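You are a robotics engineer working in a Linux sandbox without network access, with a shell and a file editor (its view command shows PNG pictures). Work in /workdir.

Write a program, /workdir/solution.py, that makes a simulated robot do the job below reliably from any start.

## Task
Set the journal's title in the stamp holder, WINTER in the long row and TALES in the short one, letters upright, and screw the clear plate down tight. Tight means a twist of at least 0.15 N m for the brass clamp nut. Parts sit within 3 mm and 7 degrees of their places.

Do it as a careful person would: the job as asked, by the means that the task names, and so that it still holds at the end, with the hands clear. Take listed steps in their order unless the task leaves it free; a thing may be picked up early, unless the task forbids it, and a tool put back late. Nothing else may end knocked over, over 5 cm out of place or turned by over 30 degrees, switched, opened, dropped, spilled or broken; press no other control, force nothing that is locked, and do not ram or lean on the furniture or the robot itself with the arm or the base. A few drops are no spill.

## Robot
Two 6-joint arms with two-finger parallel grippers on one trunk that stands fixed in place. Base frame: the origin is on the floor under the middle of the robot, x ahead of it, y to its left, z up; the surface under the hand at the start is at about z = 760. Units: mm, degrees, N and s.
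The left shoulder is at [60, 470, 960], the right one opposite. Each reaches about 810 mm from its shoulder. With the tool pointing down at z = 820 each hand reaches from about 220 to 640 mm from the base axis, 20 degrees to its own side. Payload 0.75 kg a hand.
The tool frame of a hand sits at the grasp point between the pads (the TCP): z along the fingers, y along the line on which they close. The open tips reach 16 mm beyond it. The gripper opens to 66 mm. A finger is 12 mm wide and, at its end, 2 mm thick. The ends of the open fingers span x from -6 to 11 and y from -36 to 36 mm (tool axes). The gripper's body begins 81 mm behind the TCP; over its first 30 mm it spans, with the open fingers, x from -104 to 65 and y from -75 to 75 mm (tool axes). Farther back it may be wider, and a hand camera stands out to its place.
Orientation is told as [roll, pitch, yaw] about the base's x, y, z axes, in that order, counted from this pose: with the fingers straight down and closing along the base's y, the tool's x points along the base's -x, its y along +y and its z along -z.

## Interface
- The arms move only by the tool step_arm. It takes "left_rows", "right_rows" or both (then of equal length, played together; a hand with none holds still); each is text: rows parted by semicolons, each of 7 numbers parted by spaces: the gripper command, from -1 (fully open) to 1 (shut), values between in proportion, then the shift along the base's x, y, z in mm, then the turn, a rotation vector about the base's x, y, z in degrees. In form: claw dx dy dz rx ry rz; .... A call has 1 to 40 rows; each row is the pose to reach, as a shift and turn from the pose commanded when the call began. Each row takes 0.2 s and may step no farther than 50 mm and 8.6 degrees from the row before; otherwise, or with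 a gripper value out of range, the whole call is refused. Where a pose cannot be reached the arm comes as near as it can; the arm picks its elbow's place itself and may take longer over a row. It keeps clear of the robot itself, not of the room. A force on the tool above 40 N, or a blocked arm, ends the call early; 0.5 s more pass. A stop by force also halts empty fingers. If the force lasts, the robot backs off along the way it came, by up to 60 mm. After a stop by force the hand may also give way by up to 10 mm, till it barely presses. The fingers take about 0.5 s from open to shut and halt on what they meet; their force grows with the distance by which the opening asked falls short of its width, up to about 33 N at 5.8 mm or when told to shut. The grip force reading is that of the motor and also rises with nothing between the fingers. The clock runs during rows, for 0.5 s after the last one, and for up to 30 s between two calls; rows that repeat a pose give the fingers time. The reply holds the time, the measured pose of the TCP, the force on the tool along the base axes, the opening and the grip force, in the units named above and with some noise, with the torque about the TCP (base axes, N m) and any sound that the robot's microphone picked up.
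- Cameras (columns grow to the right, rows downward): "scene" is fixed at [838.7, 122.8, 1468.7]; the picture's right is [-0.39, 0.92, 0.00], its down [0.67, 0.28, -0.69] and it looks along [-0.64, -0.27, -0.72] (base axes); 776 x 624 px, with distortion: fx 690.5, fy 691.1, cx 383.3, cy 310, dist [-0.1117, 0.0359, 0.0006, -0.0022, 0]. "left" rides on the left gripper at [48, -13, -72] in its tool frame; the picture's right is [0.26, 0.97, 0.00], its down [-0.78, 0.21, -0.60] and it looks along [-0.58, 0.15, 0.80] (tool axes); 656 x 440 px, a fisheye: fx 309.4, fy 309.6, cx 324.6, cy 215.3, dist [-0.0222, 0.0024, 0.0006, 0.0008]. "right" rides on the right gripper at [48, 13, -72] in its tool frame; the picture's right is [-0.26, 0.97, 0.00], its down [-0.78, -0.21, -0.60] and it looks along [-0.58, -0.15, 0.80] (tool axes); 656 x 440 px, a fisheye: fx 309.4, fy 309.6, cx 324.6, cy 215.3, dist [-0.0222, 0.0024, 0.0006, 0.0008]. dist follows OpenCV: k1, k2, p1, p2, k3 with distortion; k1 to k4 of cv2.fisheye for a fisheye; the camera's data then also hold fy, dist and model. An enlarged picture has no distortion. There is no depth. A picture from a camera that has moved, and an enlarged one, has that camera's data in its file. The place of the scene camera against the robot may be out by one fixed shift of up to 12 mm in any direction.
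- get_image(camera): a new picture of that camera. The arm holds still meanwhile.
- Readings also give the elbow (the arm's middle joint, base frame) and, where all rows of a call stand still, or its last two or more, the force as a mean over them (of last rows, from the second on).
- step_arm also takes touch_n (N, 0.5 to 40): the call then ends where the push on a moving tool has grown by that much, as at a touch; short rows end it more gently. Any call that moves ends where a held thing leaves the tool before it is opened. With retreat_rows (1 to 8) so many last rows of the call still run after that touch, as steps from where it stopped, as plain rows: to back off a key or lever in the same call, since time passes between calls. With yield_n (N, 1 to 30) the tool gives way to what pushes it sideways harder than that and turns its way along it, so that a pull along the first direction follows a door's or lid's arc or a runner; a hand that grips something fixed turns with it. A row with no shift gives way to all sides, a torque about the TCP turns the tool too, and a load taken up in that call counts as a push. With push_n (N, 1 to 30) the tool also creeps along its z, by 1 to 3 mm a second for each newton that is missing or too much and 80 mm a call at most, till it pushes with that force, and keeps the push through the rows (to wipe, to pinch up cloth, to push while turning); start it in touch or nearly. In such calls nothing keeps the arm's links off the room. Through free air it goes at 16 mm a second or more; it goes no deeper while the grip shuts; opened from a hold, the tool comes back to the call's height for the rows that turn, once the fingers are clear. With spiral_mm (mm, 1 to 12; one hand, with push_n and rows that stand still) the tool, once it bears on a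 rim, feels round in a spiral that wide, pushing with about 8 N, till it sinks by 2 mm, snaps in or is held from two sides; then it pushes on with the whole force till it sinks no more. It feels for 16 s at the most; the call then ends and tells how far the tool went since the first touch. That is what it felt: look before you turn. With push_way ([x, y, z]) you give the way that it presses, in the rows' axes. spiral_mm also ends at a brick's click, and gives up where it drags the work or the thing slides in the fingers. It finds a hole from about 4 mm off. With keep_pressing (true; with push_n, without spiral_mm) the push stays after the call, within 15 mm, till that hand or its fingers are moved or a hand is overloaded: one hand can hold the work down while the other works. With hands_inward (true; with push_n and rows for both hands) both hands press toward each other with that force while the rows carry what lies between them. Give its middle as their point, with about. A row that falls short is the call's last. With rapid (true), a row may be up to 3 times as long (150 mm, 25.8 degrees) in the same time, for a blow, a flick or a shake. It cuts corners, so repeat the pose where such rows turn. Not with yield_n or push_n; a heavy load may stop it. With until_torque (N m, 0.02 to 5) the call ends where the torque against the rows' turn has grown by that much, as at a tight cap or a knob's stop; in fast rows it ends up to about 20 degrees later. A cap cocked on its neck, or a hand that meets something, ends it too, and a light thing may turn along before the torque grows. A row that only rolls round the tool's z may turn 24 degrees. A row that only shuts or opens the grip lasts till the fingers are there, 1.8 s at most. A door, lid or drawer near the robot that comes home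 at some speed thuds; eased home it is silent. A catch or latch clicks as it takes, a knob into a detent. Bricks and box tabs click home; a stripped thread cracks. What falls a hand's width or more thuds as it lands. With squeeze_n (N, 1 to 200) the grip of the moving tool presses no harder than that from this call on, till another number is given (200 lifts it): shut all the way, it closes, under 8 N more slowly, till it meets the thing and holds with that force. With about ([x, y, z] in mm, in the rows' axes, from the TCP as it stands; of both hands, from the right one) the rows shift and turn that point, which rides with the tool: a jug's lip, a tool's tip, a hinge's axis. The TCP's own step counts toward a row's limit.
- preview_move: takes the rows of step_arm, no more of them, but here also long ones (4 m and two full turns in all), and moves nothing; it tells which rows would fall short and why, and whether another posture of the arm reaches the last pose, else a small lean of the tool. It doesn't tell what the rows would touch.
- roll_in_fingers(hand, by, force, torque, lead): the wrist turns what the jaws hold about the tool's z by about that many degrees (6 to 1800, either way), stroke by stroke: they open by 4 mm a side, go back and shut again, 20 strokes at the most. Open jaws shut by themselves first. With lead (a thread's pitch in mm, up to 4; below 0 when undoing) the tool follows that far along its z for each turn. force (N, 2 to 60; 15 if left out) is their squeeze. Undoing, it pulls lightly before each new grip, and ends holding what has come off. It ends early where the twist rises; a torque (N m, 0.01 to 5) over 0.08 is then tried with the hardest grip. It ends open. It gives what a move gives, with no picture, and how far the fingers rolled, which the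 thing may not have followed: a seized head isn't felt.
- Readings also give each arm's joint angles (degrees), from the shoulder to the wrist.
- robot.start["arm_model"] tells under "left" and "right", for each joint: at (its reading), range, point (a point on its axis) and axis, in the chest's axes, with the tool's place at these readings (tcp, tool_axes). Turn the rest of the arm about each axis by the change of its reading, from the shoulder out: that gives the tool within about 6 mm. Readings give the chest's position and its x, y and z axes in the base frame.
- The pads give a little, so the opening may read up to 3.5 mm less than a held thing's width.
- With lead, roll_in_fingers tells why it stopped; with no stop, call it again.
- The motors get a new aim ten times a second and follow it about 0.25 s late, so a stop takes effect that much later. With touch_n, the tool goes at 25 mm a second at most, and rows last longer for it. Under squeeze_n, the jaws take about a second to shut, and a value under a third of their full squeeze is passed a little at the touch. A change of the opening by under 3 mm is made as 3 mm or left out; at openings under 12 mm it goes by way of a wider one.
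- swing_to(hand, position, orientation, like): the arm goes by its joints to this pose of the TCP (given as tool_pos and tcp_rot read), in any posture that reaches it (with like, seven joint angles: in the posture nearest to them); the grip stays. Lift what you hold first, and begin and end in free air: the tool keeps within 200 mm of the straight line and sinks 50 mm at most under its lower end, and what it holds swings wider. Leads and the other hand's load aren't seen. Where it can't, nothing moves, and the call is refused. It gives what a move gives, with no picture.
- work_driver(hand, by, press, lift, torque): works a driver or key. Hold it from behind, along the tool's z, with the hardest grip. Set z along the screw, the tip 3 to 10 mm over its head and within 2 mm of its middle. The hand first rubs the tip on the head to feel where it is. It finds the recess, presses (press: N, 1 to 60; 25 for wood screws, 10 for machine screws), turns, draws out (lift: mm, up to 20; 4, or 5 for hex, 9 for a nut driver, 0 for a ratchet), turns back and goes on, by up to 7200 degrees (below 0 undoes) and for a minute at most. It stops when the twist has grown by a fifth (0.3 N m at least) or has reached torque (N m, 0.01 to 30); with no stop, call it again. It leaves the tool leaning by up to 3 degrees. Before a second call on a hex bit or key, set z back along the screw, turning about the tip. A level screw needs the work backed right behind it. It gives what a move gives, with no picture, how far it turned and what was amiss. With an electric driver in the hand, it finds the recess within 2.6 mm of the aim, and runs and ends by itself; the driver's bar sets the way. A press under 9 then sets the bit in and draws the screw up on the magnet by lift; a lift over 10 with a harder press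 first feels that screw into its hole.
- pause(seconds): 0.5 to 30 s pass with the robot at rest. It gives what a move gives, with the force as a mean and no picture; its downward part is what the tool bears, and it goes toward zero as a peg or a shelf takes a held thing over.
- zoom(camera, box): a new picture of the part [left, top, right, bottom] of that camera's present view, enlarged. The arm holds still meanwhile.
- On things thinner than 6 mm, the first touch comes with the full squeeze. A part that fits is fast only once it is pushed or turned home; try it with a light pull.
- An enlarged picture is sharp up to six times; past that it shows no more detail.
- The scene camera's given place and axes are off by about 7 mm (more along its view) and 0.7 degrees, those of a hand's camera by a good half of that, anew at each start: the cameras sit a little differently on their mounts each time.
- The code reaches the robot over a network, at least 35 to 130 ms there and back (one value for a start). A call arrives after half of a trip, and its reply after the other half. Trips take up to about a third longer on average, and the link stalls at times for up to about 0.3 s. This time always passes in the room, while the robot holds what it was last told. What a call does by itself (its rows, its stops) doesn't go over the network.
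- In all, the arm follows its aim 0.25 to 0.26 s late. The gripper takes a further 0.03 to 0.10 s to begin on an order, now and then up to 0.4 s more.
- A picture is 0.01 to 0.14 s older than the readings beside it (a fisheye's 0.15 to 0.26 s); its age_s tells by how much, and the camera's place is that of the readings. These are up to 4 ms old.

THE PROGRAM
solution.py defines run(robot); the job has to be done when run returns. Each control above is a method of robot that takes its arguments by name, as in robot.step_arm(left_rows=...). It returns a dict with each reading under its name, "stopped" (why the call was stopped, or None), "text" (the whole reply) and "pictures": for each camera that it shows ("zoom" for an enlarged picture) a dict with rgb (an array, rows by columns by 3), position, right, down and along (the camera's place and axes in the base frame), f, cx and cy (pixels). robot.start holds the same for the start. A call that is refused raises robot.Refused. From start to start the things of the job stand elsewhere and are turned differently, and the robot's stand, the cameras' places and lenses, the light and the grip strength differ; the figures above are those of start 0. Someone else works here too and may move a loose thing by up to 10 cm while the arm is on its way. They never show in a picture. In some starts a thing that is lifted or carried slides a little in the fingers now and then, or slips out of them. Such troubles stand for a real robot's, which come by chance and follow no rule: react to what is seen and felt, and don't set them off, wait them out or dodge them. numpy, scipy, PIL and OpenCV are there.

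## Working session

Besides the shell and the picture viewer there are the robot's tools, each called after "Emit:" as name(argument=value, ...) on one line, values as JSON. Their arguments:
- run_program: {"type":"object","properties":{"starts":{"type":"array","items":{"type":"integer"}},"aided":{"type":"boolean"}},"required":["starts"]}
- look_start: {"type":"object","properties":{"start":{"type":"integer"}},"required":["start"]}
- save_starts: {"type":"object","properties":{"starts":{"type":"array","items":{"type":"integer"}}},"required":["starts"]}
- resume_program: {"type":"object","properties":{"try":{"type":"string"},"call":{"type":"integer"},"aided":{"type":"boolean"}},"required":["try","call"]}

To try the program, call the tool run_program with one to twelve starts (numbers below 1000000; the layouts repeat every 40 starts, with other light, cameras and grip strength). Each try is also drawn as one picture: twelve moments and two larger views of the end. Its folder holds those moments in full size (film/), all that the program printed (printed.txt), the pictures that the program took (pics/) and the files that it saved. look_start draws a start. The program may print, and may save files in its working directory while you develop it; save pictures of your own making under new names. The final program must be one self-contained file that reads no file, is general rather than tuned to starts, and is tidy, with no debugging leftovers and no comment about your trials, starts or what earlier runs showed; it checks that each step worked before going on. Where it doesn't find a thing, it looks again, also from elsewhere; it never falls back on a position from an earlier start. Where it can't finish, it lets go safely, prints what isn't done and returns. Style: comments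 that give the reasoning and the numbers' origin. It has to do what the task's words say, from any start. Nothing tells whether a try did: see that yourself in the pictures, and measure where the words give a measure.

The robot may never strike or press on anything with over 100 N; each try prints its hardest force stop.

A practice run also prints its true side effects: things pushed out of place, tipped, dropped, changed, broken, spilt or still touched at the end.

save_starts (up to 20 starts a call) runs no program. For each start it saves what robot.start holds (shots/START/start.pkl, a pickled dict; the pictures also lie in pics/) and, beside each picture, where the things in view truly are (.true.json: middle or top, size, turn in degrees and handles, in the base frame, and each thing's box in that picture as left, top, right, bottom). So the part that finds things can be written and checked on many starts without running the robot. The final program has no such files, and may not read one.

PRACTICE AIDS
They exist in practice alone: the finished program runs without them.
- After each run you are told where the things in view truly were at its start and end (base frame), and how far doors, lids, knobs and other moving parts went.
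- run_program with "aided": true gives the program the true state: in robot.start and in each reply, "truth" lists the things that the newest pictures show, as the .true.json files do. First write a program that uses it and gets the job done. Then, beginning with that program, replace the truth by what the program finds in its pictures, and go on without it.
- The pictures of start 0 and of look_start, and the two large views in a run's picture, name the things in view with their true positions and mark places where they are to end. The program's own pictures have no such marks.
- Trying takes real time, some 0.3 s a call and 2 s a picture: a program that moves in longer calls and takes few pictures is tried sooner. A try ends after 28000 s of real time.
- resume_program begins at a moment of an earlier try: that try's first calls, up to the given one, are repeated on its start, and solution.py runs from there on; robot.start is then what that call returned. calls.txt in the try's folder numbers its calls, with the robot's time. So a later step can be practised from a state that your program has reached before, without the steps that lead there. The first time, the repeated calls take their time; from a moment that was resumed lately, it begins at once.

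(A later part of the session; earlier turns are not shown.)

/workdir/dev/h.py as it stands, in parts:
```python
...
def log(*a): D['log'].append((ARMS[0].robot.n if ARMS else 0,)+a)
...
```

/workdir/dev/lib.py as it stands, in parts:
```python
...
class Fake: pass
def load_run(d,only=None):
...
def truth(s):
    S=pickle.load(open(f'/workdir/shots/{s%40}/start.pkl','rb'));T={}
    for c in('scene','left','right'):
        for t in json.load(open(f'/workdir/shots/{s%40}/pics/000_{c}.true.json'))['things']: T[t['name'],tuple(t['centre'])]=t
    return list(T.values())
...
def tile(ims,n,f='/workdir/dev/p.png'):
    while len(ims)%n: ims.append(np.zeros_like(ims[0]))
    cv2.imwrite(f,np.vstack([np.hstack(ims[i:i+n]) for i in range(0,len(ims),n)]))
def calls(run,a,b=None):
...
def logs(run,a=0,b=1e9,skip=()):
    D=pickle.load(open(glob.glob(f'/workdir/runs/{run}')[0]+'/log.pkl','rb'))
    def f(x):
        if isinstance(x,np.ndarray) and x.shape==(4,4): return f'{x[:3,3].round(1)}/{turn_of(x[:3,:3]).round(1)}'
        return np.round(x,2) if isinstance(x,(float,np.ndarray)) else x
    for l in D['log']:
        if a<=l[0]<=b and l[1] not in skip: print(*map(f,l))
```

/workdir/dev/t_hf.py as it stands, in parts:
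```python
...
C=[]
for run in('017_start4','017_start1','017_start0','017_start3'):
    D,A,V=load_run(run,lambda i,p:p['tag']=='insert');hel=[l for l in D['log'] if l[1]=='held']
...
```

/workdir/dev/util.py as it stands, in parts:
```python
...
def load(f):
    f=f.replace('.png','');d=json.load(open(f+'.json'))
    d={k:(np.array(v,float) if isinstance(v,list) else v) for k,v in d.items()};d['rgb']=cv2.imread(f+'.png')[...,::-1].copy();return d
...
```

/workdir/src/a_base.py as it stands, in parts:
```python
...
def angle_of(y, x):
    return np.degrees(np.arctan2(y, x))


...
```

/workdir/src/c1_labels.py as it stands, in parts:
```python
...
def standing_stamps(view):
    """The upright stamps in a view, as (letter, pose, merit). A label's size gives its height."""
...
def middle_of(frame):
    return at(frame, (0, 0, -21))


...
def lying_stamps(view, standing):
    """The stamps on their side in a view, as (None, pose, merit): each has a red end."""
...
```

```bash
cd /workdir; cat src/e_plan.py; cat dev/h.py dev/lib.py dev/ed.py dev/build.py
```

```text
# ---------------------------------------------------------------- planning

class Obstacles:
    """Bodies taken as upright boxes that stand on the table.

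    A pose that clears them can be reached from straight above.
    """

    def __init__(self, bodies):
        boxes = [cv2.minAreaRect(body[:, :2].astype(np.float32)) for body in bodies]
        self.boxes = [(flat(*middle, body[:, 2].max(), yaw), np.divide(size, 2))
                      for body, (middle, size, yaw) in zip(bodies, boxes)]

    def gaps(self, points):
        gaps = np.full(len(points), 99.0)
        for frame, half in self.boxes:
            x, y, z = ((points - frame[:3, 3]) @ frame[:3, :3]).T
            gaps = np.minimum(gaps, np.maximum(np.maximum(abs(x) - half[0], abs(y) - half[1]), z))
        return gaps

    def clearance(self, tool, opening):
        points = at(tool, hand_points(opening))
        points = points[points[:, 2] < TABLE + STUD_TOP + 15]
        return min(self.gaps(points).min(initial=99), points[:, 2].min(initial=9999) - TABLE)


class Grasp:
    """How a hand holds a thing: the tool's pose in the thing's frame, and the width held."""

    def __init__(self, tool, width, across_row=False):
        self.tool, self.width, self.across_row = tool, width, across_row
        self.opening = min(width + 9, WIDE_OPEN)


def pinching(point, rotation):
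    return pose(point, rotation @ FINGERS_DOWN) @ pose(-PINCH)


# A stamp is pinched 13 mm under its top, so the tips end 11 mm over the holder's
# rails. Only a grip on its front and back leaves room for its neighbours in the
# row. Leaning the hand about the closing line adds reach, and at 45 degrees the same
# grip serves a lying and a standing stamp. One that lies close along something
# is taken by its ends.
STAMP_GRASPS = [Grasp(pinching((0, 0, -13), about(2, side) @ about(1, lean)), 14, side in (0, 180))
                for side in (0, 180, 90, 270)
                for lean in (0, -15, 15, 30, 45, 60, 75, 90, 105, 120, -75, -90, -105, -120)]
STAMP_GRASPS += [Grasp(pinching((0, 0, -21), about(1, -90) @ about(2, side) @ about(1, lean)), 42)
                 for side in (90, 270) for lean in (0, -15, 15, -30, 30)]
PLATE_GRASPS = [Grasp(pinching((0, 0, -7), about(2, side) @ about(1, lean)), 54)
                for side in (0, 180) for lean in (0, 15, -15, 30, -30)]
# A nut is held so near the axis of the last joint that this can turn it alone, but
# a little toward the middle of the fingertips, or it might roll off their edge.
NUT_DEPTH = 8.0
NUT_GRASP = Grasp(pose((1.2, 0, PINCH[2] - NUT_DEPTH), FINGERS_DOWN), 23.5)
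LEAD, STROKE = 1.0, 320.0           # the thread's pitch, as measured; the last joint's sweep
# N m over the twist of a free nut: the task asks for 0.15, and the fingers slip at 0.3.
TIGHT = 0.2


def effort(arm, grasp, frame, obstacles, most_lean=47):
    """How awkward a grasp is with the thing at that pose; infinite if it can't be done."""
    tool = frame @ grasp.tool
    lean = arc_of(-tool[2, 2])
    if lean > most_lean or not arm.reaches(tool):
        return np.inf
    room = obstacles.clearance(tool, grasp.opening)
    # With the elbow bent by under 55 degrees the shoulder sticks and slips by several mm.
    stretch = max(0, 58 - arm.joints_for(tool)[2])
    return 0.2 * lean + 1.5 * max(0, 9 - room) + 0.5 * stretch + 0.1 * grasp.width if room > 3 else np.inf


def cheapest(options):
    """The least costly of some (cost, ...) tuples, or None if none is possible."""
    best = min(options, key=lambda option: option[0], default=(np.inf,))
    return best if best[0] < np.inf else None


class Planner:
    """Chooses the next move of one stamp, as (cost, arm, grasp, goal pose).

    Only the right arm reaches the holder, and only with the stamp upright and held by
    its front and back. Other stamps go there by way of free spots on the table.
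    """

    def __init__(self, arms, obstacles, table):
        self.arms, self.obstacles, self.table = arms, obstacles, table

    def rests(self, upright):
        """Poses on free table, at the spots that are least out of reach for both arms."""
        points, room = self.table
        points = points[np.minimum(room, self.obstacles.gaps(points)) > (26 if upright else 36)]
        reach = np.max([length(points - arm.shoulder) for arm in self.arms], 0)
        spots = []
        for point in points[np.argsort(reach)]:
            if len(spots) < 14 and all(length(point - spot) > 30 for spot in spots):
                spots.append(point)
        return [flat(x, y, TABLE + 42, yaw) if upright else lying(x, y, TABLE + 7, yaw)
                for x, y, _ in spots for yaw in range(0, 360, 30)]

    def move(self, frame, goals, onward=lambda goal: 0):
        """The best move from a pose to one of some goals; onward(goal) is the cost from there."""
        later = functools.cache(lambda index: onward(goals[index]))
        starts = [(effort(arm, grasp, frame, self.obstacles), arm, grasp)
                  for arm in self.arms for grasp in STAMP_GRASPS]
        best = (np.inf,)
        for cost, arm, grasp in sorted(starts, key=lambda start: start[0]):
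            for index, goal in enumerate(goals):
                if cost < best[0] and cost + later(index) < best[0]:
                    total = cost + later(index) + effort(arm, grasp, goal, self.obstacles)
                    best = cheapest([best, (total, arm, grasp, goal)]) or best
        return cheapest([best])

    def last_move(self, goal):
        """A function that gives the best single move from any pose to that goal."""
        arm = self.arms[1]
        ends = [(effort(arm, grasp, goal, self.obstacles, 32), grasp)
                for grasp in STAMP_GRASPS if grasp.across_row]
        return lambda frame: cheapest((cost + effort(arm, grasp, frame, self.obstacles), arm, grasp, goal)
                                      for cost, grasp in ends if cost < np.inf)

    def to_pocket(self, frame, pocket):
        return self.last_move(pocket)(frame)

    def toward_pocket(self, frame, pocket):
        last = self.last_move(pocket)
        return self.move(frame, self.rests(True), lambda rest: (last(rest) or [np.inf])[0])

    def stand_up(self, frame):
        def out_of_reach(rest):
            return 0.1 * max(0, length(rest[:3, 3] - self.arms[1].shoulder) - 540)

        def standing_up(rest):
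            return min(effort(arm, grasp, rest, self.obstacles) + 5 * (arm is self.arms[0])
                       for arm in self.arms for grasp in STAMP_GRASPS if abs(grasp.tool[2, 2] + 0.7) < 0.1)
        return (self.move(frame, self.rests(True), out_of_reach)
                or self.move(frame, self.rests(False), standing_up))
import pickle,traceback,time,sys
np.set_printoptions(precision=2,suppress=True,linewidth=200)
D=dict(views=[],log=[],calls=[]);TAG=['']
def _who():
    f=sys._getframe(2);o=[]
    while f and len(o)<6:
        if f.f_code.co_filename==_who.__code__.co_filename and f.f_code.co_name not in('g','look','<listcomp>','<genexpr>','send','run','look_at'): o.append(f.f_code.co_name)
        f=f.f_back
    return o
class Proxy:
    def __init__(s,r,n=0): s.r=r;s.start=r.start;s.Refused=r.Refused;s.n=n
    def __getattr__(s,k):
        f=getattr(s.r,k)
        def g(**a):
            r=f(**a);s.n+=1
            if k=='zoom': s.pic=r['pictures']['zoom']
            D['calls'].append((s.n,k,{x:y for x,y in r.items() if x not in('pictures','text','truth')},r['text'] if k not in('step_arm','zoom','pause') or r.get('stopped') or len(r)>20 else '',r.get('truth') if k=='zoom' else None,_who(),{a_.side:a_.aim for a_ in ARMS},{a_.side:(a_.trim.copy(),a_.command) for a_ in ARMS}));return r
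        return g
ARMS=[]
_look=Arm.look
def look(a,box=WIDE):
    v=_look(a,box);w=_who();D['views'].append(dict(png=cv2.imencode('.png',a.robot.pic['rgb'])[1],f=v.f,cx=v.centre[0],cy=v.centre[1],side=a.side,joints=v.joints,width=v.width,tag=w[0] if w else '',extra=dict(call=a.robot.n,who=w)));return v
Arm.look=look
def log(*a): D['log'].append((ARMS[0].robot.n if ARMS else 0,)+a)
NOTE=log
def save(arms):
    D['cal']={a.side:(a.errors,a.mount) for a in arms};D['cast']={a.side:a.cast for a in arms};pickle.dump(D,open('log.pkl','wb'))
def _state(o): return {k:v for k,v in vars(o).items() if k not in('robot','arms','left','right','working','stamps')}
def snap(job,name):
    D.setdefault('snaps',{})[name]=copy.deepcopy(dict(n=job.left.robot.n,job=_state(job),arms=[_state(a) for a in job.arms],working=job.working and job.working.side,stamps=[vars(s) for s in job.stamps]))
def begin(robot,resume=None):
    """resume=(run folder, snap name)"""
    if resume:
        E=pickle.load(open(f'/workdir/runs/{resume[0]}/log.pkl','rb'));S=E['snaps'][resume[1]];D['start']=E['start']
        p=Proxy(robot,S['n']);p.start=E['start'];job=Job(p);vars(job).update(S['job'])
        for a,s in zip(job.arms,S['arms']): vars(a).update(s);a.read(robot.start);a.cast=np.r_[a.cast[:4],4*a.cast[2]]
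        job.working={'left':job.left,'right':job.right,None:None}[S['working']];job.stamps=[]
        for s in S['stamps']: job.stamps.append(Stamp(None,None));vars(job.stamps[-1]).update(s)
    else:
        D['start']={k:v for k,v in robot.start.items() if k!='pictures'};job=Job(Proxy(robot))
    ARMS[:]=job.arms;return job
_ms=Job.move_stamp
def move_stamp(job,stamp,arm,grasp,goal):
    snap(job,job.left.robot.n);log('move',stamp.letter,arm.side,stamp.frame,grasp.tool,goal);_ms(job,stamp,arm,grasp,goal);log('moved',stamp.letter,stamp.frame,goal)
Job.move_stamp=move_stamp
import glob,pickle,json,sys,time
for _f in sorted(glob.glob('/workdir/src/*.py')): exec(compile(open(_f).read(),_f,'exec'))
sys.path.insert(0,'/workdir/dev');from mont import mont
np.set_printoptions(precision=2,suppress=True,linewidth=200)
class Fake: pass
def load_run(d,only=None):
    D=pickle.load(open(glob.glob(f'/workdir/runs/{d}')[0]+'/log.pkl','rb'));r=Fake();r.start=D['start'];A={s:Arm(r,s) for s in('left','right')};V=[]
    for s in A:
        if np.ndim(D['cal'][s][0])==2: A[s].errors,A[s].mount=D['cal'][s]
    for i,p in enumerate(D['views']):
        if only and not only(i,p): continue
        if 'rgb' not in p: p=dict(p,rgb=cv2.imdecode(p['png'],1))
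        a=A[p['side']];a.joints,a.width=p['joints'],p['width'];v=View(p,a);v.rgb=p['rgb'];v.tag=p['tag'];v.extra=p.get('extra');v.index=i;V.append(v)
    for s in A:
        if 'cast' in D and len(D['cast'][s])>=4: A[s].cast=np.r_[D['cast'][s][:4],4*D['cast'][s][2]]
        elif V: A[s].cast=table_colour([v for v in V if v.arm is A[s]] or V)
    return D,A,V
def bgr(v,g=1): return np.ascontiguousarray((255*(v.rgb[...,::-1]/255)**g).astype(np.uint8))
def dots(im,v,P,col=(0,255,0),s=1,r=1):
    for p in v.pixels(np.asarray(P,float).reshape(-1,3)): cv2.circle(im,tuple(np.clip(((p+.5)*s-.5)*8,-1e5,1e5).round().astype(int).tolist()),int(8*r),col,-1,16,3)
    return im
def truth(s):
    S=pickle.load(open(f'/workdir/shots/{s%40}/start.pkl','rb'));T={}
    for c in('scene','left','right'):
        for t in json.load(open(f'/workdir/shots/{s%40}/pics/000_{c}.true.json'))['things']: T[t['name'],tuple(t['centre'])]=t
    return list(T.values())
def align(s,V):
    """rigid map from true base frame to the calibrated one, from labels"""
    tr=[t for t in truth(s) if t['name'].startswith('letter') and t['name'].endswith('stamp') and not t['tilt']];P=[];Q=[]
    for v in V:
        for k,T,sc in standing_stamps(v):
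            c=min(tr,key=lambda t:length(t['centre'][:2]-T[:2,3]));p=np.add(c['centre'],(0,0,21))
            if length(p[:2]-T[:2,3])<16 and c['name'][7].upper()==k: P.append(p);Q.append(v.on_level(v.pixels(T[None,:3,3]),p[2])[0])
    x=least_squares(lambda x:(at(flat(x[0],x[1],0,x[2]),P)-Q).ravel(),np.zeros(3),loss='soft_l1').x;return flat(x[0],x[1],0,x[2])
HOLD=lambda s:flat({20:490,22:490,38:490,28:540}.get(s%40,440),min([-240,-190,-140,-90],key=lambda y:abs(y-235-[t for t in truth(s) if 'plate' in t['name']][0]['centre'][1])),760,-90)
def show(run,idx,n=3,size=400,g=.8):
    D=pickle.load(open(f'/workdir/runs/{run}/log.pkl','rb'));ims=[]
    for i in idx:
        p=D['views'][i];im=np.ascontiguousarray((255*(cv2.imdecode(p['png'],1)[...,::-1]/255)**g).astype(np.uint8));im=cv2.resize(im,(size,size),interpolation=cv2.INTER_AREA);cv2.putText(im,f"{i%len(D['views'])} {p['tag']} c{p['extra']['call']}",(4,14),0,.45,(0,255,255),1);ims.append(im)
    tile(ims,n)
def tile(ims,n,f='/workdir/dev/p.png'):
    while len(ims)%n: ims.append(np.zeros_like(ims[0]))
    cv2.imwrite(f,np.vstack([np.hstack(ims[i:i+n]) for i in range(0,len(ims),n)]))
def calls(run,a,b=None):
    D,A,_=load_run(run,lambda i,p:False);C=[c for c in D['calls'] if a<=c[0]<=(b or 1e9)] if a>0 else D['calls'][a:];last={}
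    for n,k,r,t,_,w,aim,*_ in C:
        o=[]
        for s in A:
            if s+'_tool_pos' not in r: continue
            A[s].read(r);T=A[s].tool
            if aim[s] is not None and (s not in last or length(last[s]-T[:3,3])>.15 or k=='zoom' and s==last.get('s')): o.append(f"{s[0]} {T[:3,3].round(1)} d{(T[:3,3]-aim[s][:3,3]).round(1)} rot{length(turn_of(T[:3,:3].T@aim[s][:3,:3])):.1f} w{A[s].width} F{r[s+'_ft_force']}");last['s']=s
            last[s]=T[:3,3]
        if k!='pause': print(n,k[:4],r.get('time',''),'/'.join(w[:3]),*o,r.get('stopped') or '')
def jl(run,a,b,side='right'):
    D,A,_=load_run(run,lambda i,p:False);A=A[side];pq=pc=None
    for n,k,r,t,_,w,aim,cm in D['calls']:
        if a<=n<=b and k=='step_arm':
            A.read(r);q=A.joints;c=cm[side][1];tg=A.joints_for(aim[side])+cm[side][0]
            if pq is not None: print(n,w[1][:6],'dtg',(tg-pq[1])[[0,1,2,4]],'dq',(q-pq[0])[[0,1,2,4]],'q-tg',(q-tg)[[0,1,2,4]],'dz %.1f'%(A.tool[2,3]-aim[side][2,3]),r[side+'_ft_force'])
            else: print('q',q,'lever z',A.levers(q,(0,0,0))[:,2],'droop',q-A.command_for(q,0),'fric',A.command_for(q,1)-A.command_for(q,0))
            pq=q,tg
def logs(run,a=0,b=1e9,skip=()):
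    D=pickle.load(open(glob.glob(f'/workdir/runs/{run}')[0]+'/log.pkl','rb'))
    def f(x):
        if isinstance(x,np.ndarray) and x.shape==(4,4): return f'{x[:3,3].round(1)}/{turn_of(x[:3,:3]).round(1)}'
        return np.round(x,2) if isinstance(x,(float,np.ndarray)) else x
    for l in D['log']:
        if a<=l[0]<=b and l[1] not in skip: print(*map(f,l))
import os
os.chdir('/workdir')
def sub(f,a,b):
    f=[x for x in __import__('glob').glob(f'src/{f}*.py')][0] if '/' not in f else f
    s=open(f).read();assert s.count(a)==1,(f,a,s.count(a));open(f,'w').write(s.replace(a,b))
def between(f,a,b,new):
    """replace from a up to (not including) b; b=None: to the end"""
    f=[x for x in __import__('glob').glob(f'src/{f}*.py')][0] if '/' not in f else f
    s=open(f).read();assert s.count(a)==1,(f,a,s.count(a));i=s.index(a);j=len(s) if b is None else s.index(b,i+1);open(f,'w').write(s[:i]+new+s[j:])
import sys,re
out=[]
for f in sys.argv[1:]:
    out.append(re.sub(r'^from (vis|lab|kin0|geo|see|arm|parts|job) import \*\n','',open(f).read(),flags=re.M))
open('/workdir/solution.py','w').write('\n'.join(out))
```

```bash
cd /workdir; head -c 29000 src/f_job.py
```

```text
# ---------------------------------------------------------------- the job

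class Stamp:
    def __init__(self, letter, frame):
        self.letter, self.frame = letter, frame

    def is_at(self, letter, goal):
        """Well inside the task's 3 mm and 7 degrees, once it has been seen from close by."""
        period = 180 if letter in TURNABLE else 360
        return (self.letter == letter and apart(self.frame, goal) < 4.5
                and self.frame[2, 3] < goal[2, 3] + 2.5
                and abs(wrapped(yaw_of(self.frame) - yaw_of(goal), period)) < 6)


class Job:
    def __init__(self, robot):
        self.arms = self.left, self.right = Arm(robot, "left"), Arm(robot, "right")
        self.holder = self.rack = self.plate = self.table = self.working = None
        self.stamps, self.nuts, self.surveys = [], [], 0
        self.covered, self.nutted = False, []           # is the plate on; the studs that have a nut
        self.load = None                                # the grasp on what is held, and places for it
        self.idle_twists = [0.06]                       # the wrist's torque on a nut that runs free

    def start(self):
        for arm in self.arms:
            self.use(arm).anchor()
        self.use(self.left)

    # ------------------------------------------------------------ looking

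    def use(self, arm):
        """The arms share the middle of the table, so the idle one keeps to its side."""
        if self.working not in (None, arm):
            self.working.park()
        self.working = arm
        return arm

    def look_at(self, arm, point, distance, heading, box=WIDE):
        """A view of a point, with the heading nearest to that one which can be reached."""
        headings = heading + np.array([0, 30, -30, 60, -60, 90, -90, 120, -120, 150, -150, 180])
        tool = next(arm.vantages(np.asarray(point, float), distance, headings), None)
        if tool is None:
            return []
        self.use(arm).travel(tool)
        return [arm.look(box)]

    def scan(self):
        """Views of all the table within reach, from other places and sides each time."""
        views = []
        for arm in self.arms:
            arm.opening, side = WIDE_OPEN, np.sign(arm.shoulder[1])
            for row, x in enumerate((300, 420, 540)):
                line = np.arange(-560, 270, 160) + 80 * ((row + self.surveys) % 2)
                for y in line[(side * line > -100) & (line < 270)][::(-1) ** row]:
                    heading = 90 * abs((len(views) + self.surveys) % 6 - 3) - 135
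                    views += self.look_at(arm, (x, y, TABLE + 30), 230, heading)
        self.surveys += 1
        return views

    def survey(self):
        """Takes stock of everything afresh."""
        views = self.scan()
        if self.table is None and calibrate(self.arms, views) > 1:
            raise Trouble("the hand cameras' pictures do not agree on the table")
        self.table = open_table(views)
        self.nuts = [frame for _, frame in merged([found for view in views for found in nuts_in(view)], 20)
                     if frame[2, 3] < TABLE + 45]
        if not self.covered:
            self.find_stamps(views)
            self.plate = find_plate(views)
        self.find_holder(views)

    def find_stamps(self, views):
        standing = merged([found for view in views for found in standing_stamps(view)], 14)
        frames = [frame for _, frame in standing]
        fallen = merged([found for view in views for found in lying_stamps(view, frames)], 10)
        # From this far heights are good to a few mm only, so take the nearest that can be.
        self.stamps = [Stamp(letter, raised(frame, min(0, TABLE + 48 - frame[2, 3]))) for letter, frame in standing]
        self.stamps += [Stamp(None, raised(frame, TABLE + 7 - frame[2, 3]) if frame[2, 3] < TABLE + 12 else frame)
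                        for _, frame in fallen]
        self.rack = find_rack(views, frames) if frames else None

    def find_holder(self, views):
        spotted = spot_holder(views, (430, -170), 230)[0]
        for frame in [self.holder] * (self.holder is not None) + [spotted, spotted @ flat(0, 0, 0, 180)]:
            close = [view for heading in (0, 90, -90)
                     for view in self.look_at(self.right, at(frame, (0, 0, RAILS)), 175, heading)]
            found = fit_holder(close, frame, 4, self.title_in(frame), [])
            if found is not None:
                self.holder = found
                return
        raise Trouble("the stamp holder was not found")

    def title_in(self, holder):
        """The part of the title that is set, if the holder has that pose."""
        return [(letter, x, y) for letter, x, y in TITLE if self.covered or any(
            stamp.letter == letter and apart(holder @ pose((x, y, 0)), stamp.frame) < 6 for stamp in self.stamps)]

    def follow_holder(self, views, covers=()):
        """Brings the holder's pose up to date, as it gives way a little to every touch."""
        found = fit_holder(views, self.holder, 3, self.title_in(self.holder), covers)
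        if found is None:
            raise Trouble("the holder is not where it was")
        self.holder = found

    def obstacles(self, *others):
        """Everything known on the table, but for the things at those poses."""
        things = ([(stamp.frame, STAMP) for stamp in self.stamps] + [(nut, NUT) for nut in self.nuts]
                  + [(self.holder, part) for part in HOLDER] + [(self.rack, RACK), (self.plate, PLATE)])
        return Obstacles([at(frame, body) for frame, body in things
                          if frame is not None and not any(frame is other for other in others)])

    # ------------------------------------------------------------ handling

    def reach_down(self, arm, goal, depth):
        """Brings the open fingers down round a thing, whose top the tips pass by that depth."""
        arm.settle(raised(goal, depth + 8), tolerance=1.2)
        if arm.lower(goal, 6) > 4:
            raise Trouble("the fingers met something on their way down")

    def take(self, arm, frame, grasp, depth, rests):
        """Picks up a thing and returns its pose in the hand; rests are places for it in need."""
        goal = frame @ grasp.tool
        arm.grip(grasp.opening)
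        self.reach_down(arm, goal, depth)
        arm.grip(0)
        # The pads give, so the opening reads up to 3.5 mm short.
        if not -3.5 < arm.width - grasp.width < 2:
            raise Trouble(f"the fingers shut to {arm.width:.0f} mm, not to {grasp.width}")
        along = at(inverse(arm.tool) @ goal, PINCH) - PINCH
        self.load = grasp, rests
        arm.glide((raised(arm.aim, 22), 4))
        return pose(along * (1, 0, 1)) @ inverse(grasp.tool)

    def let_go(self, arm, opening):
        arm.grip(opening)
        self.load = None
        arm.glide((raised(arm.aim, 18), 4), (raised(arm.aim, 36), 8))

    # ------------------------------------------------------------ the letters

    def pockets(self):
        return [(letter, self.holder @ pose((x, y, FLOOR + 42))) for letter, x, y in TITLE]

    def next_move(self):
        """The simplest move that brings the title on, as (stamp, move); None when it is set."""
        pockets = self.pockets()
        loose = [stamp for stamp in self.stamps if not any(stamp.is_at(*pocket) for pocket in pockets)]
        empty = [pocket for pocket in pockets if not any(stamp.is_at(*pocket) for stamp in self.stamps)]
        if not empty:
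            return None
        wanted = [(stamp, goal) for letter, goal in empty for stamp in loose if stamp.letter == letter]

        def planner(stamp):
            return Planner(self.arms, self.obstacles(stamp.frame), self.table)

        def is_free(goal, stamp):
            return self.obstacles(stamp.frame, self.holder).gaps(at(goal, [(0, 0, -30)]))[0] > 7

        for stamp, move in itertools.chain(
                ((stamp, planner(stamp).to_pocket(stamp.frame, goal)) for stamp, goal in wanted if is_free(goal, stamp)),
                ((stamp, planner(stamp).toward_pocket(stamp.frame, goal)) for stamp, goal in wanted
                 if not planner(stamp).to_pocket(stamp.frame, goal) or apart(stamp.frame, self.holder) < 70),
                ((stamp, planner(stamp).stand_up(stamp.frame)) for stamp in loose if stamp.letter is None)):
            if move:
                return stamp, move
        raise Trouble("no stamp was found, or could be reached, for " + " ".join(letter for letter, _ in empty))

    def sight(self, stamp, view, near):
        """Brings a stamp's pose up to date from a view, in which it should be near a pose."""
        others = [other.frame for other in self.stamps if other is not stamp and other.letter]
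        found = lying_stamps(view, others) if is_lying(near) else standing_stamps(view)
        found = [(letter, frame) for letter, frame, _ in found if apart(frame, near) < 9]
        if not found:
            raise Trouble(f"a stamp ({stamp.letter or 'lying'}) is not where it should be")
        stamp.letter, stamp.frame = found[0]

    def move_stamp(self, stamp, arm, grasp, goal):
        letter, planned = stamp.letter, stamp.frame
        self.use(arm).opening = 50
        if is_lying(planned):
            heading = yaw_of(planned @ grasp.tool) + 180
            self.sight(stamp, *self.look_at(arm, middle_of(planned), 160, heading, CLOSE), planned)
            arm.travel(raised(stamp.frame @ grasp.tool, 65))
        else:
            arm.travel(raised(planned @ grasp.tool, 38))
            self.sight(stamp, arm.look(CLOSE), planned)
            if letter in TURNABLE and abs(wrapped(yaw_of(stamp.frame) - yaw_of(planned))) > 90:
                stamp.frame = stamp.frame @ flat(0, 0, 0, 180)
        if stamp.letter != letter or length(turn_of(planned[:3, :3].T @ stamp.frame[:3, :3])) > 8:
            return
        self.stamps.remove(stamp)
        planner = Planner(self.arms, self.obstacles(), self.table)
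        held = self.take(arm, stamp.frame, grasp, 13, planner.rests(not is_lying(planned)))
        if apart(goal, self.holder) < 60:
            goal = self.insert(arm, held, inverse(self.holder) @ goal)
        else:
            self.set_down(arm, held, goal)
        self.let_go(arm, grasp.opening)
        stamp.frame = goal
        self.stamps.append(stamp)
        if not is_lying(goal):
            self.sight(stamp, arm.look(CLOSE), goal)

    def in_hand(self, view, held):
        frame = held_stamp(view, view.tool @ held)
        if frame is None:
            raise Trouble("the stamp's label is not to be seen in the fingers")
        return inverse(view.tool) @ frame

    def set_down(self, arm, held, rest):
        arm.travel(raised(rest @ inverse(held), 30))
        if not is_lying(rest):
            held = self.in_hand(arm.look(CLOSE), held)
        goal = rest @ inverse(held)
        arm.glide((raised(goal, 22), 4), (raised(goal, 10), 4))
        if arm.lower(raised(goal, -10), 3) > 17:
            raise Trouble("the stamp met something above the table")

    def insert(self, arm, held, place):
        """Puts the held stamp down to the floor of a pocket; returns the pocket's pose."""
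        for _ in range(4):
            # From here the foot clears the set stamps by 16 mm, even if it has slid.
            arm.travel(raised(self.holder @ place @ inverse(held), 58))
            view = arm.look(CLOSE)
            held = self.in_hand(view, held)
            NOTE("held", held)
            self.follow_holder([view], [at(view.tool @ held, STAMP)])
            goal, foot = self.holder @ place @ inverse(held), at(held, (0, 0, -42))
            # The gap to a neighbour is 3 mm; the pocket's rim is RAILS - FLOOR above the goal.
            arm.settle(raised(goal, 49), foot, 1.5)
            if arm.lower(raised(goal, RAILS - FLOOR + 12), 7) < 3:
                arm.settle(raised(goal, RAILS - FLOOR + 6), foot)
                left = arm.lower(goal)
                # The rubber foot is narrower than the wood, which may catch on the rim.
                for radius in (1.5, 2.2, 3):
                    if 4 < left < RAILS - FLOOR - 2.5:
                        arm.stir(radius)
                        left = arm.lower(goal)
                        NOTE("stir", radius, left)
                if left < 6:
                    return self.holder @ place
            arm.glide((raised(arm.aim, 20), 4))
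        raise Trouble("a stamp does not go into its pocket")

    def set_letters(self):
        for _ in range(60):
            step = self.next_move()
            if step is None:
                return
            stamp, (_, arm, grasp, goal) = step
            self.move_stamp(stamp, arm, grasp, goal)
        raise Trouble("the stamps do not stay where they are put")

    # ------------------------------------------------------------ the plate

    def plate_near(self, views, near, slack):
        frame, share, count = fit(views, near, plate_edges, slack, (6, 3, 1.5, 0.7))
        NOTE("plate", share, count, inverse(near) @ frame)
        if share < 0.55 or count < 40:
            raise Trouble("the clear plate is not where it should be")
        return frame

    def look_at_ends(self, frame, headings):
        return [view for x in (-60, 60) for heading in headings
                for view in self.look_at(self.right, at(frame, (x, 0, 0)), 150, heading)]

    def lay_plate(self):
        arm, level = self.right, (4, 4, 4, 0.1, 0.1, 3)
        if self.plate is None:
            raise Trouble("the clear plate was not found")
        self.plate = self.plate_near(self.look_at_ends(self.plate, (-90, 90)), self.plate, level)
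        place, obstacles = pose((0, 0, PLATE_HIGH)), self.obstacles(self.plate)
        # The tips pass under the plate if it lies on its ribs; on the table they stop there.
        choice = cheapest((effort(arm, grasp, raised(plate, 6), obstacles)
                           + effort(arm, grasp, self.holder @ place, Obstacles([])), grasp, plate)
                          for grasp in PLATE_GRASPS for plate in (self.plate, self.plate @ flat(0, 0, 0, 180)))
        if choice is None:
            raise Trouble("the clear plate is out of reach")
        _, grasp, plate = choice
        arm.opening = grasp.opening
        arm.travel(raised(plate @ grasp.tool, 45))
        self.plate_near([arm.look(BEHIND)], plate, level)
        held = self.take(arm, plate, grasp, 7, [plate])
        for _ in range(3):
            arm.travel(raised(self.holder @ place @ inverse(held), 40))
            # Between the pads it can only slide along, and swing about their line.
            held = inverse(arm.tool) @ self.plate_near([arm.look(BEHIND)], arm.tool @ held, (8, 1, 2, 1, 5, 1))
            self.follow_holder([arm.look(WIDE)])
            goal = self.holder @ place @ inverse(held)
            # The studs stand 11.5 mm over the plate's place, and its holes leave 2 mm round them.
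            arm.settle(raised(goal, 25), held[:3, 3], 0.7, 0.3)
            left = arm.lower(goal)
            for radius in (2, 3):
                if left > 3:
                    arm.stir(radius)
                    left = arm.lower(goal)
            NOTE("plate left", left)
            if left < 3:
                break
            arm.glide((raised(arm.aim, 20), 4))
        else:
            raise Trouble("the clear plate does not go over the studs")
        self.let_go(arm, WIDE_OPEN)
        laid = self.plate_near(self.look_at_ends(self.holder @ place, [0]), self.holder @ place, (3, 3, 3, 2, 2, 2))
        if length(at(inverse(self.holder @ place) @ laid, PLATE) - PLATE).max() > 5:
            raise Trouble("the clear plate does not lie flat on the stamps")
        self.covered = True

    # ------------------------------------------------------------ the nuts

    def nut_near(self, view, near, within=6):
        """The nut that a view shows near a pose; it is given the same turn."""
        view = view.unmasked()
        fits = [fit([view], guess, nut_edges, (6, 6, 8, 0.1, 0.1, 0.1), (4, 2, 1, 0.6))
                for guess in [near] + [frame for _, frame, _ in nuts_in(view)]]
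        for frame, share, _ in sorted(fits, key=lambda result: -result[1]):
            if share > 0.55 and length(frame[:3, 3] - near[:3, 3]) < within:
                NOTE("nut", share, frame[:3, 3] - near[:3, 3])
                return pose(frame[:3, 3], near[:3, :3])
        raise Trouble("a nut is not where it should be")

    def over_stud(self, x):
        """The place of a nut that is down on its stud, turned so that the hand's camera sees the title."""
        places = [self.holder @ flat(x, 0, NUT_HIGH, 90 - 90 * np.sign(x) + yaw) for yaw in (0, 30, -30, 60, -60)]
        place = next((place for place in places if self.right.reaches(place @ NUT_GRASP.tool)), None)
        if place is None:
            raise Trouble("a stud is out of reach")
        return place

    def fit_nut(self, x):
        """Puts a loose nut on the stud at x."""
        arm = self.use(self.right)
        choice = cheapest((effort(arm, NUT_GRASP, turned, self.obstacles(nut)) + 0.01 * abs(yaw), nut, turned)
                          for nut in self.nuts for yaw in range(-180, 180, 30) for turned in [flat(*nut[:3, 3], yaw)])
        if choice is None:
            raise Trouble("no nut was found, or could be reached")
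        _, nut, turned = choice
        arm.opening = 50
        arm.travel(raised(turned @ NUT_GRASP.tool, 36))
        turned = self.nut_near(arm.look(CLOSE), turned, 15)
        held = self.take(arm, turned, NUT_GRASP, NUT_DEPTH, [turned])
        self.nuts = [other for other in self.nuts if other is not nut]
        for _ in range(3):
            # A little inward of the stud more of the title is in view.
            inward = pose(-0.4 * x * self.holder[:3, 0])
            arm.travel(raised(inward @ self.over_stud(x) @ inverse(held), 45))
            view = arm.look(WIDE)
            held = inverse(view.tool) @ self.nut_near(view, view.tool @ held, 10)
            self.follow_holder([view], [at(view.tool @ held, NUT)])
            goal = self.over_stud(x) @ inverse(held)
            arm.travel(raised(goal, 45))
            arm.settle(raised(goal, 20), held[:3, 3], 0.7)
            # The nut comes to rest on the thread 6.3 mm over its place, on the stud's tip at 11.5.
            left = arm.lower(raised(goal, 2), 3) + 2
            if left > 9:
                arm.stir(2)
                left = arm.lower(raised(goal, 2), 3) + 2
            NOTE("nut left", left)
            if 4 < left < 9:
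                self.nutted.append(x)
                self.let_go(arm, NUT_GRASP.opening + 8)
                return
            arm.glide((raised(arm.aim, 20), 4))
        raise Trouble("a nut does not go onto its stud")

    def centre_on(self, nut, x):
        """Winds the hand back for a stroke and centres it on the nut at stud x; returns the nut's pose."""
        arm = self.right
        arm.grip(NUT_GRASP.opening)
        arm.twist(-STROKE / 2, 20)
        nut = self.nut_near(arm.look(CLOSE), flat(*nut[:3, 3], yaw_of(arm.aim) + 180))
        # Each stroke drags this end of the holder by a millimetre, round a point near the other.
        dx, dy, _ = (nut[:3, 3] - at(self.holder, (-0.65 * x, 0, 0))) * np.sign(x)
        self.holder = flat(*nut[:2, 3], self.holder[2, 3], angle_of(dy, dx)) @ pose((-x, 0, 0))
        goal = nut @ NUT_GRASP.tool
        if apart(arm.tool, goal) > 0.8 or abs(arm.tool[2, 3] - goal[2, 3]) > 2:
            arm.renew_command()
            arm.settle(goal, (0, 0, PINCH[2]), 0.8, 5)
        return nut

    def stroke(self, angle, gap):
        """Turns the nut on by up to that angle; returns the angle at which it was tight, or None."""
        arm, start = self.right, self.right.command[5]
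        arm.grip(0)
        if not -3.5 < arm.width - NUT_GRASP.width < 2:
            raise Trouble(f"the fingers shut to {arm.width:.0f} mm on a nut")
        if gap > 5.5:
            # A light push, so that the thread takes.
            arm.glide((raised(arm.aim, -2), 4))
        turned, step, twists = 0, 3, [0, 0]
        while turned < angle:
            turned = min(angle, turned + step)
            arm.twist(start + turned, 8)
            reading = arm.reply["right_torque"][2]
            twists.append(reading - np.median(self.idle_twists))
            # Single readings scatter by 0.04 N m.
            if np.mean(twists[-3:]) > TIGHT or twists[-1] > TIGHT + 0.12:
                NOTE("tight", turned, gap, np.array(twists[-6:]), np.median(self.idle_twists))
                arm.twist(arm.joints[5], 8)
                return turned
            if gap > 3:
                self.idle_twists.append(reading)
            # On the plate the twist grows by 0.004 N m a degree.
            step = 80 if gap > 3 else np.clip(100 * (TIGHT + 0.06 - twists[-1]), 3, 25)
        return None

    def screw(self, x, spare=None):
        """Screws the nut at x down tight, or till a spare gap is left; returns how far it turned."""
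        arm, total = self.use(self.right), 0
        arm.opening = 50
        arm.travel(raised(self.over_stud(x) @ NUT_GRASP.tool, 40))
        nut = self.nut_near(arm.look(CLOSE), raised(self.over_stud(x), 3), 8)
        arm.grip(NUT_GRASP.opening)
        self.reach_down(arm, nut @ NUT_GRASP.tool, NUT_DEPTH)
        for _ in range(14):
            nut = self.centre_on(nut, x)
            gap = nut[2, 3] - self.holder[2, 3] - NUT_HIGH
            NOTE("gap", gap)
            if spare is not None and gap < spare + 0.25:
                break
            angle = STROKE if spare is None else min(STROKE, 360 * (gap - spare) / LEAD)
            tight_at = self.stroke(angle, gap)
            total += tight_at or angle
            if tight_at and gap - LEAD * tight_at / 360 > 3:
                raise Trouble("a nut is stiff before it is down on the plate")
            if tight_at:
                break
            nut = raised(nut, -LEAD * angle / 360)
        else:
            raise Trouble("a nut does not get tight")
        self.let_go(arm, NUT_GRASP.opening + 8)
        return total

    def clamp(self):
        """The studs stand beyond the stamps, so one nut alone would tip the plate: both
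        go on first, and then they are tightened by turns till one no longer gives."""
        first, second = STUD_X, -STUD_X
        for x in (first, second):
            if x not in self.nutted:
                self.fit_nut(x)
            if second not in self.nutted:
                self.screw(x, spare=1.0)
        self.screw(second)
        for x in (first, second, first):
            if self.screw(x) < 25:
                break

    # ------------------------------------------------------------ the whole

    def withdraw(self):
        """Puts down what is in the hand, and takes the hand up out of the way."""
        arm = self.working
        if self.load is not None and arm.width > 8:
            grasp, rests = self.load
            goal = min(rests, key=lambda rest: effort(arm, grasp, rest, self.obstacles())) @ grasp.tool
            arm.travel(raised(goal, 30))
            arm.lower(raised(goal, -10), 3)
        self.let_go(arm, min(arm.width + 9, WIDE_OPEN))
        arm.travel(overhead(arm.aim))

    def attempt(self):
        """Takes stock and does what is left to do."""
        self.survey()
        if not self.covered:
            self.set_letters()
            self.lay_plate()
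        self.clamp()

    def left_to_do(self):
        if self.covered:
            return "screwing the plate down"
        return "setting the title, and screwing the plate down"


def run(robot):
    job, done = Job(robot), False
    steps = [job.start] + [job.attempt] * 10
    for step in steps:
        try:
            step()
            done = step == job.attempt
        except (Trouble, robot.Refused) as trouble:
            print(f"Trouble: {trouble}.")
            NOTE("trouble", str(trouble))
            with contextlib.suppress(Trouble, robot.Refused):
                job.withdraw()
        if done:
            break
    with contextlib.suppress(Trouble, robot.Refused):
        job.working.park()
    print("The title is set and clamped." if done else f"Not done: {job.left_to_do()}.")
```

```bash
cd /workdir/dev; cat > t.py <<'E'
from lib import *
D=pickle.load(open('/workdir/runs/017_start0/log.pkl','rb'));n0=len(D['views'])
D3=pickle.load(open('/workdir/runs/017_start3/log.pkl','rb'));n3=len(D3['views'])
ims=[]
for E,idx in((D,(-3,-2,-1)),(D3,(-3,-2,-1))):
  for i in idx:
    p=E['views'][i];im=np.ascontiguousarray((255*(cv2.imdecode(p['png'],1)[...,::-1]/255)**.8).astype(np.uint8));im=cv2.resize(im,(440,440),interpolation=cv2.INTER_AREA);cv2.putText(im,f"{i} {p['tag']} c{p['extra']['call']} {p['side']}",(4,14),0,.45,(0,255,255),1);ims.append(im)
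tile(ims,3)
logs('017_start0',540);logs('017_start3',380)
print([ (t['name'],t['centre'],t.get('tilt'),t.get('turn')) for t in truth(3) if t.get('tilt')])
E
python3 t.py
```

```text
547 moved S [ 421.6 -170.7  811. ]/[  0.    0.  -89.5] [ 421.5 -170.7  810.4]/[  0.   -0.  -89.7]
547 move None left [444.7 115.2 767. ]/[-71.1  68.1  71.1] [-16.2  -3.4 -21. ]/[69.3 69.3 69.3] [308. -69. 767.]/[ 69.3  69.3 -69.3]
575 moved None [308. -69. 767.]/[ 69.3  69.3 -69.3] [308. -69. 767.]/[ 69.3  69.3 -69.3]
575 move None right [308. -69. 767.]/[ 69.3  69.3 -69.3] [-13.9   0.   -3.9]/[166.3  -0.   68.9] [228. -32. 802.]/[  0.   0. 150.]
381 moved L [ 420.9 -243.9  810.9]/[ -0.   -0.  -90.5] [ 421.5 -243.8  811. ]/[ -0.    0.  -90.7]
381 move S right [325.7  16.8 808. ]/[ -0.   -0.  -90.5] [3.4 0.  3.2]/[  0. 180.   0.] [ 420.5 -278.   811. ]/[ -0.    0.  -90.5]
397 held [ 3.3 -0.1  0.5]/[  -0.7 -179.2   -0.9]
397 local 0.11 [-0.1  0.3  0. ]/[ 0.  -0.  -0.5]
413 moved S [ 420.9 -278.2  810.8]/[ -0.   -0.  -90.2] [ 420.5 -278.   811. ]/[ -0.    0.  -90.5]
413 move None left [245.7 -49.1 767. ]/[ 112.7   26.3 -112.7] [-14.8   0.  -20.5]/[109.6  -0.  142.8] [308. 133. 767.]/[-69.3  69.3  69.3]
439 moved None [308. 133. 767.]/[-69.3  69.3  69.3] [308. 133. 767.]/[-69.3  69.3  69.3]
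439 move None left [491.1  58.5 767. ]/[-13.6  89.2  13.6] [-16.2   0.  -16.4]/[127.3  -0.  127.3] [337.8 101.5 767. ]/[ 110.4   29.6 -110.4]
[('letter e stamp', [467.0, 56.0, 767.0], 90, None), ('letter w stamp', [264.0, -38.0, 767.0], 90, None)]
```

View /workdir/dev/p.png

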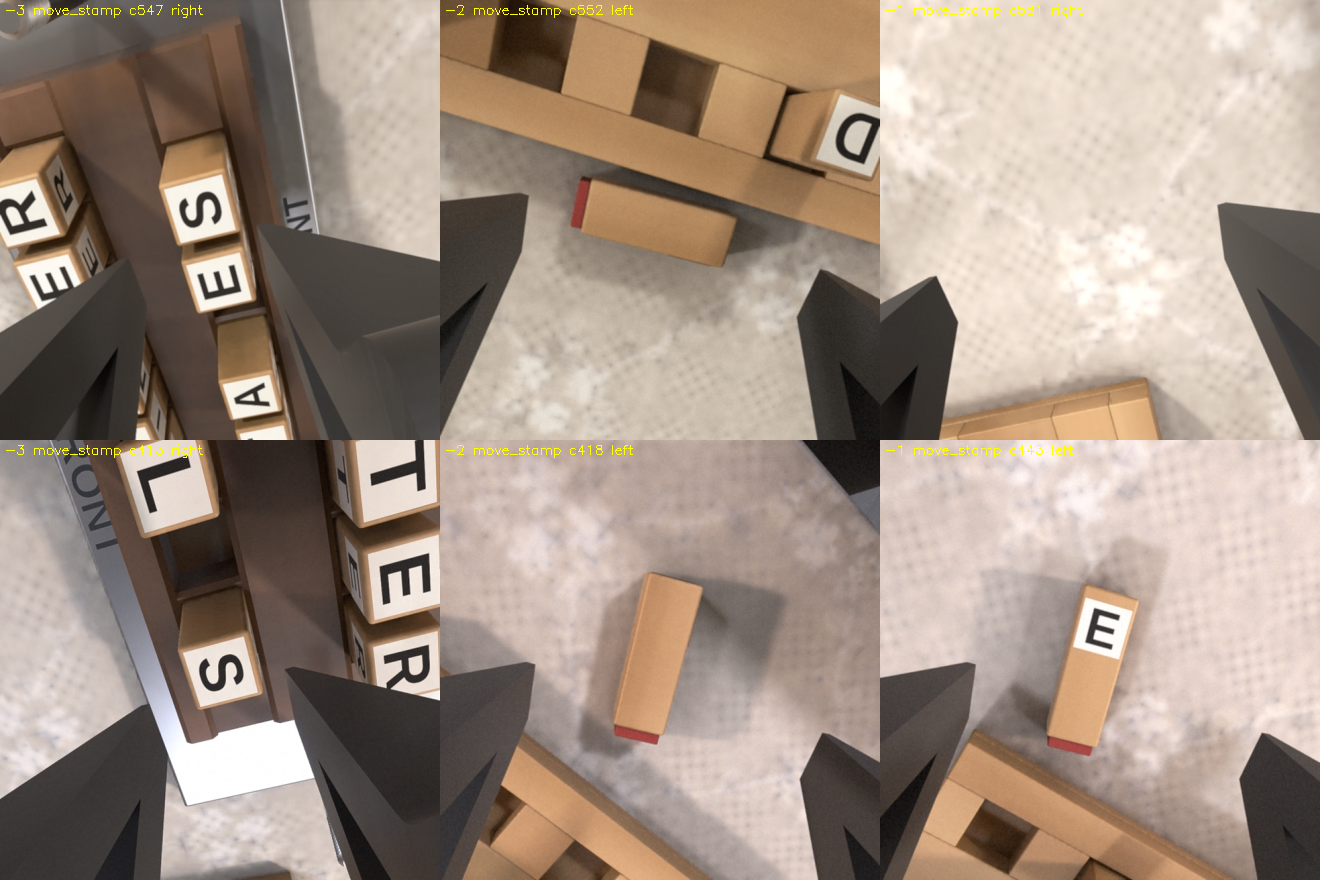

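```bash
cd /workdir/dev; cat > t.py <<'E'
from lib import *
calls('017_start0',553,581)
calls('017_start3',443,450)
D,A,V=load_run('017_start3',lambda i,p:p['extra']['call'] in(418,443))
for v in V:
    print([(middle_of(f).round(1),angle_of(f[1,2],f[0,2]).round(1),c) for _,f,c in lying_stamps(v,[])], [(l,f[:3,3]) for l,f,c in standing_stamps(v)])
E
python3 t.py; ls ../runs/017_start0 ../runs/017_start0/film; cat ../runs/017_start0/printed.txt | tail -5
```

```text
553 step 1065.9 glide/travel/move_stamp l [449.6  95.2 849.5] d[1.1 0.4 2. ] rot0.1 w49.9 F[1.8, -1.6, -0.7] r [ 299.9 -362.7  960.5] d[-0.1 -0.8  0.5] rot0.2 w22.7 F[0.9, 0.0, 0.3] 
554 step 1067.1 grip/move_stamp/move_stamp 
555 step 1069.9 glide/settle/take l [448.4  96.  802.4] d[-0.1  1.2 -1.1] rot0.4 w49.9 F[3.5, -4.2, -1.6] 
556 step 1071.9 glide/settle/take l [448.3  94.7 803.7] d[-0.2 -0.1  0.2] rot0.1 w49.9 F[-2.4, 2.2, -1.9] 
557 step 1073.4 glide/lower/take l [448.2  94.9 798.6] d[-0.3  0.1  1. ] rot0.2 w49.9 F[-3.9, 4.9, -1.5] 
558 step 1074.8 glide/lower/take l [448.4  94.9 791.8] d[-0.1  0.1  0.3] rot0.2 w49.9 F[2.6, -3.4, -0.9] 
559 step 1076.2 glide/lower/take l [447.8  95.4 783.6] d[-0.7  0.6 -1.9] rot0.1 w49.9 F[5.0, -5.9, -2.3] 
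560 step 1077.7 grip/take/move_stamp l [447.9  94.9 783.8] d[-0.6  0.1 -1.7] rot0.1 w40.6 F[1.8, -2.1, -0.2] 
561 step 1079.9 glide/take/move_stamp l [449.1  94.2 809.2] d[ 0.6 -0.6  1.7] rot0.5 w40.6 F[1.4, -1.7, -1.5] 
562 step 1088.6 glide/travel/set_down l [309.7 -44.  886. ] d[ 4.5  4.  71.6] rot5.5 w40.6 F[-6.8, 14.6, -1.8] 
563 step 1091.0 glide/travel/set_down l [305.8 -46.6 816.3] d[0.6 1.4 1.8] rot0.1 w40.6 F[0.8, -2.1, -0.8] 
564 swin 1091.9 swing/travel/set_down l [305.9 -46.9 815.9] d[0.7 1.1 1.4] rot0.2 w40.6 F[0.2, 1.0, -1.1] 
565 step 1094.3 glide/set_down/move_stamp l [305.4 -46.4 793.9] d[ 0.2  1.6 -0.5] rot0.3 w40.6 F[-2.7, 6.6, -1.7] 
566 step 1095.6 glide/lower/set_down l [306.6 -48.6 795.8] d[ 1.4 -0.6  4.3] rot0.3 w40.6 F[-0.8, 1.9, 0.7] 
567 step 1097.0 glide/lower/set_down l [305.7 -47.1 789.5] d[0.5 0.9 1. ] rot0.3 w40.6 F[0.6, 1.3, -1.0] 
568 step 1098.3 glide/lower/set_down l [305.9 -47.3 784.7] d[ 0.7  0.7 -0.8] rot0.2 w40.6 F[2.5, -5.7, -1.4] 
569 step 1099.5 glide/lower/set_down l [305.5 -46.4 781.5] d[ 0.3  1.6 -1. ] rot0.2 w40.6 F[-2.2, 4.3, -1.9] 
570 step 1100.8 glide/lower/set_down l [305.7 -46.8 781.2] d[0.5 1.2 1.7] rot0.2 w40.6 F[2.7, -5.0, 1.3] 
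571 step 1102.0 glide/lower/set_down l [306.1 -48.2 780.9] d[ 0.9 -0.2  4.5] rot0.5 w40.6 F[4.9, -10.6, 5.0] 
572 step 1103.2 glide/lower/set_down l [306.2 -48.4 780.8] d[ 1.  -0.4  7.4] rot0.5 w40.6 F[-6.1, 12.3, 0.3] 
573 step 1104.1 lower/set_down/move_stamp l [306.8 -48.8 780.8] d[ 1.6 -0.8  0.5] rot0.6 w40.6 F[5.1, -11.1, 0.4] 
574 step 1106.6 grip/let_go/move_stamp l [306.6 -48.3 780.9] d[ 1.4 -0.3  0.6] rot0.5 w50.9 F[-2.1, 3.2, 0.9] 
575 step 1109.2 glide/let_go/move_stamp l [306.2 -48.3 817. ] d[ 1.  -0.3  0.7] rot0.3 w50.9 F[5.2, -9.0, -0.4] 
576 step 1117.9 glide/travel/park l [300.4 362.3 960.7] d[0.4 0.4 0.7] rot0.4 w50.9 F[5.7, -2.6, 0.0] 
577 step 1119.0 glide/travel/park 
578 swin 1119.8 swing/travel/park 
579 step 1125.5 glide/travel/move_stamp r [305.6 -41.1 839.4] d[-1.  -0.3  0.6] rot0.1 w49.9 F[-3.1, -6.4, -1.5] 
581 zoom  move_stamp/move_stamp/set_letters 
443 zoom  move_stamp/move_stamp/set_letters 
444 step 816.5 glide/travel/move_stamp l [474.7  54.6 848.6] d[1.1 1.1 0.8] rot0.0 w49.8 F[1.1, 0.4, -0.3] r [ 300.  -361.8  961. ] d[-0.   0.1  1. ] rot0.3 w22.8 F[0.0, 0.4, 0.7] 
445 step 817.9 grip/move_stamp/move_stamp 
446 step 820.5 glide/settle/take l [473.9  54.1 803.2] d[ 0.3  0.6 -0.6] rot0.3 w22.8 F[11.3, -9.9, -0.7] 
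447 step 822.0 glide/lower/take l [474.3  54.2 797.6] d[ 0.7  0.7 -0.1] rot0.2 w22.8 F[5.8, -5.4, -1.1] 
448 step 823.4 glide/lower/take l [473.1  55.2 792.7] d[-0.4  1.7  0.9] rot0.3 w22.8 F[1.8, -1.2, -0.8] 
449 step 824.9 glide/lower/take l [474.8  52.4 792.3] d[ 1.2 -1.1  6.5] rot0.5 w22.8 F[-9.7, 9.2, 0.2] 
450 step 825.7 lower/take/move_stamp l [473.8  53.3 794.4] d[ 0.2 -0.2  2.6] rot0.3 w22.8 F[-7.4, 6.2, -1.1] 
[(array([264.9, -40. , 766. ]), np.float64(-153.2), np.int64(114))] []
[(array([469.2,  52.1, 766.6]), np.float64(17.1), np.int64(122))] []
../runs/017_start0:
calls.txt
film
film.png
log.pkl
pics
printed.txt
solution.py

../runs/017_start0/film:
00_0s.png
01_55s.png
02_86s.png
03_137s.png
04_197s.png
05_281s.png
06_347s.png
07_483s.png
08_601s.png
09_827s.png
10_967s.png
11_1127s.png
    ~~~~~~~~~~^^^^^^^^^^^^^^^^^^^^^^^^^^^^^^^^^^^^^^^^^^^^^^^^^^^^^^^^^^^^^^^^^^^^^^^^^^^^^
  File "solution.py", line 1331, in sight
    raise Trouble(f"a stamp ({stamp.letter or 'lying'}) is not where it should be")
<run_path>.Trouble: a stamp (lying) is not where it should be
```

```bash
cd /workdir/dev; python3 -c "
import cv2,numpy as np
a=cv2.imread('../runs/017_start0/film/11_1127s.png');b=cv2.imread('../runs/017_start0/film/10_967s.png');print(a.shape)
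cv2.imwrite('p.png',np.hstack([a,b]))"; tail -5 ../runs/017_start0/calls.txt
```

```text
(400, 640, 3)
577 1119.0 s step_arm
578 1119.8 s swing_to
579 1125.5 s step_arm
580 1126.6 s pause
581 1126.7 s zoom
```

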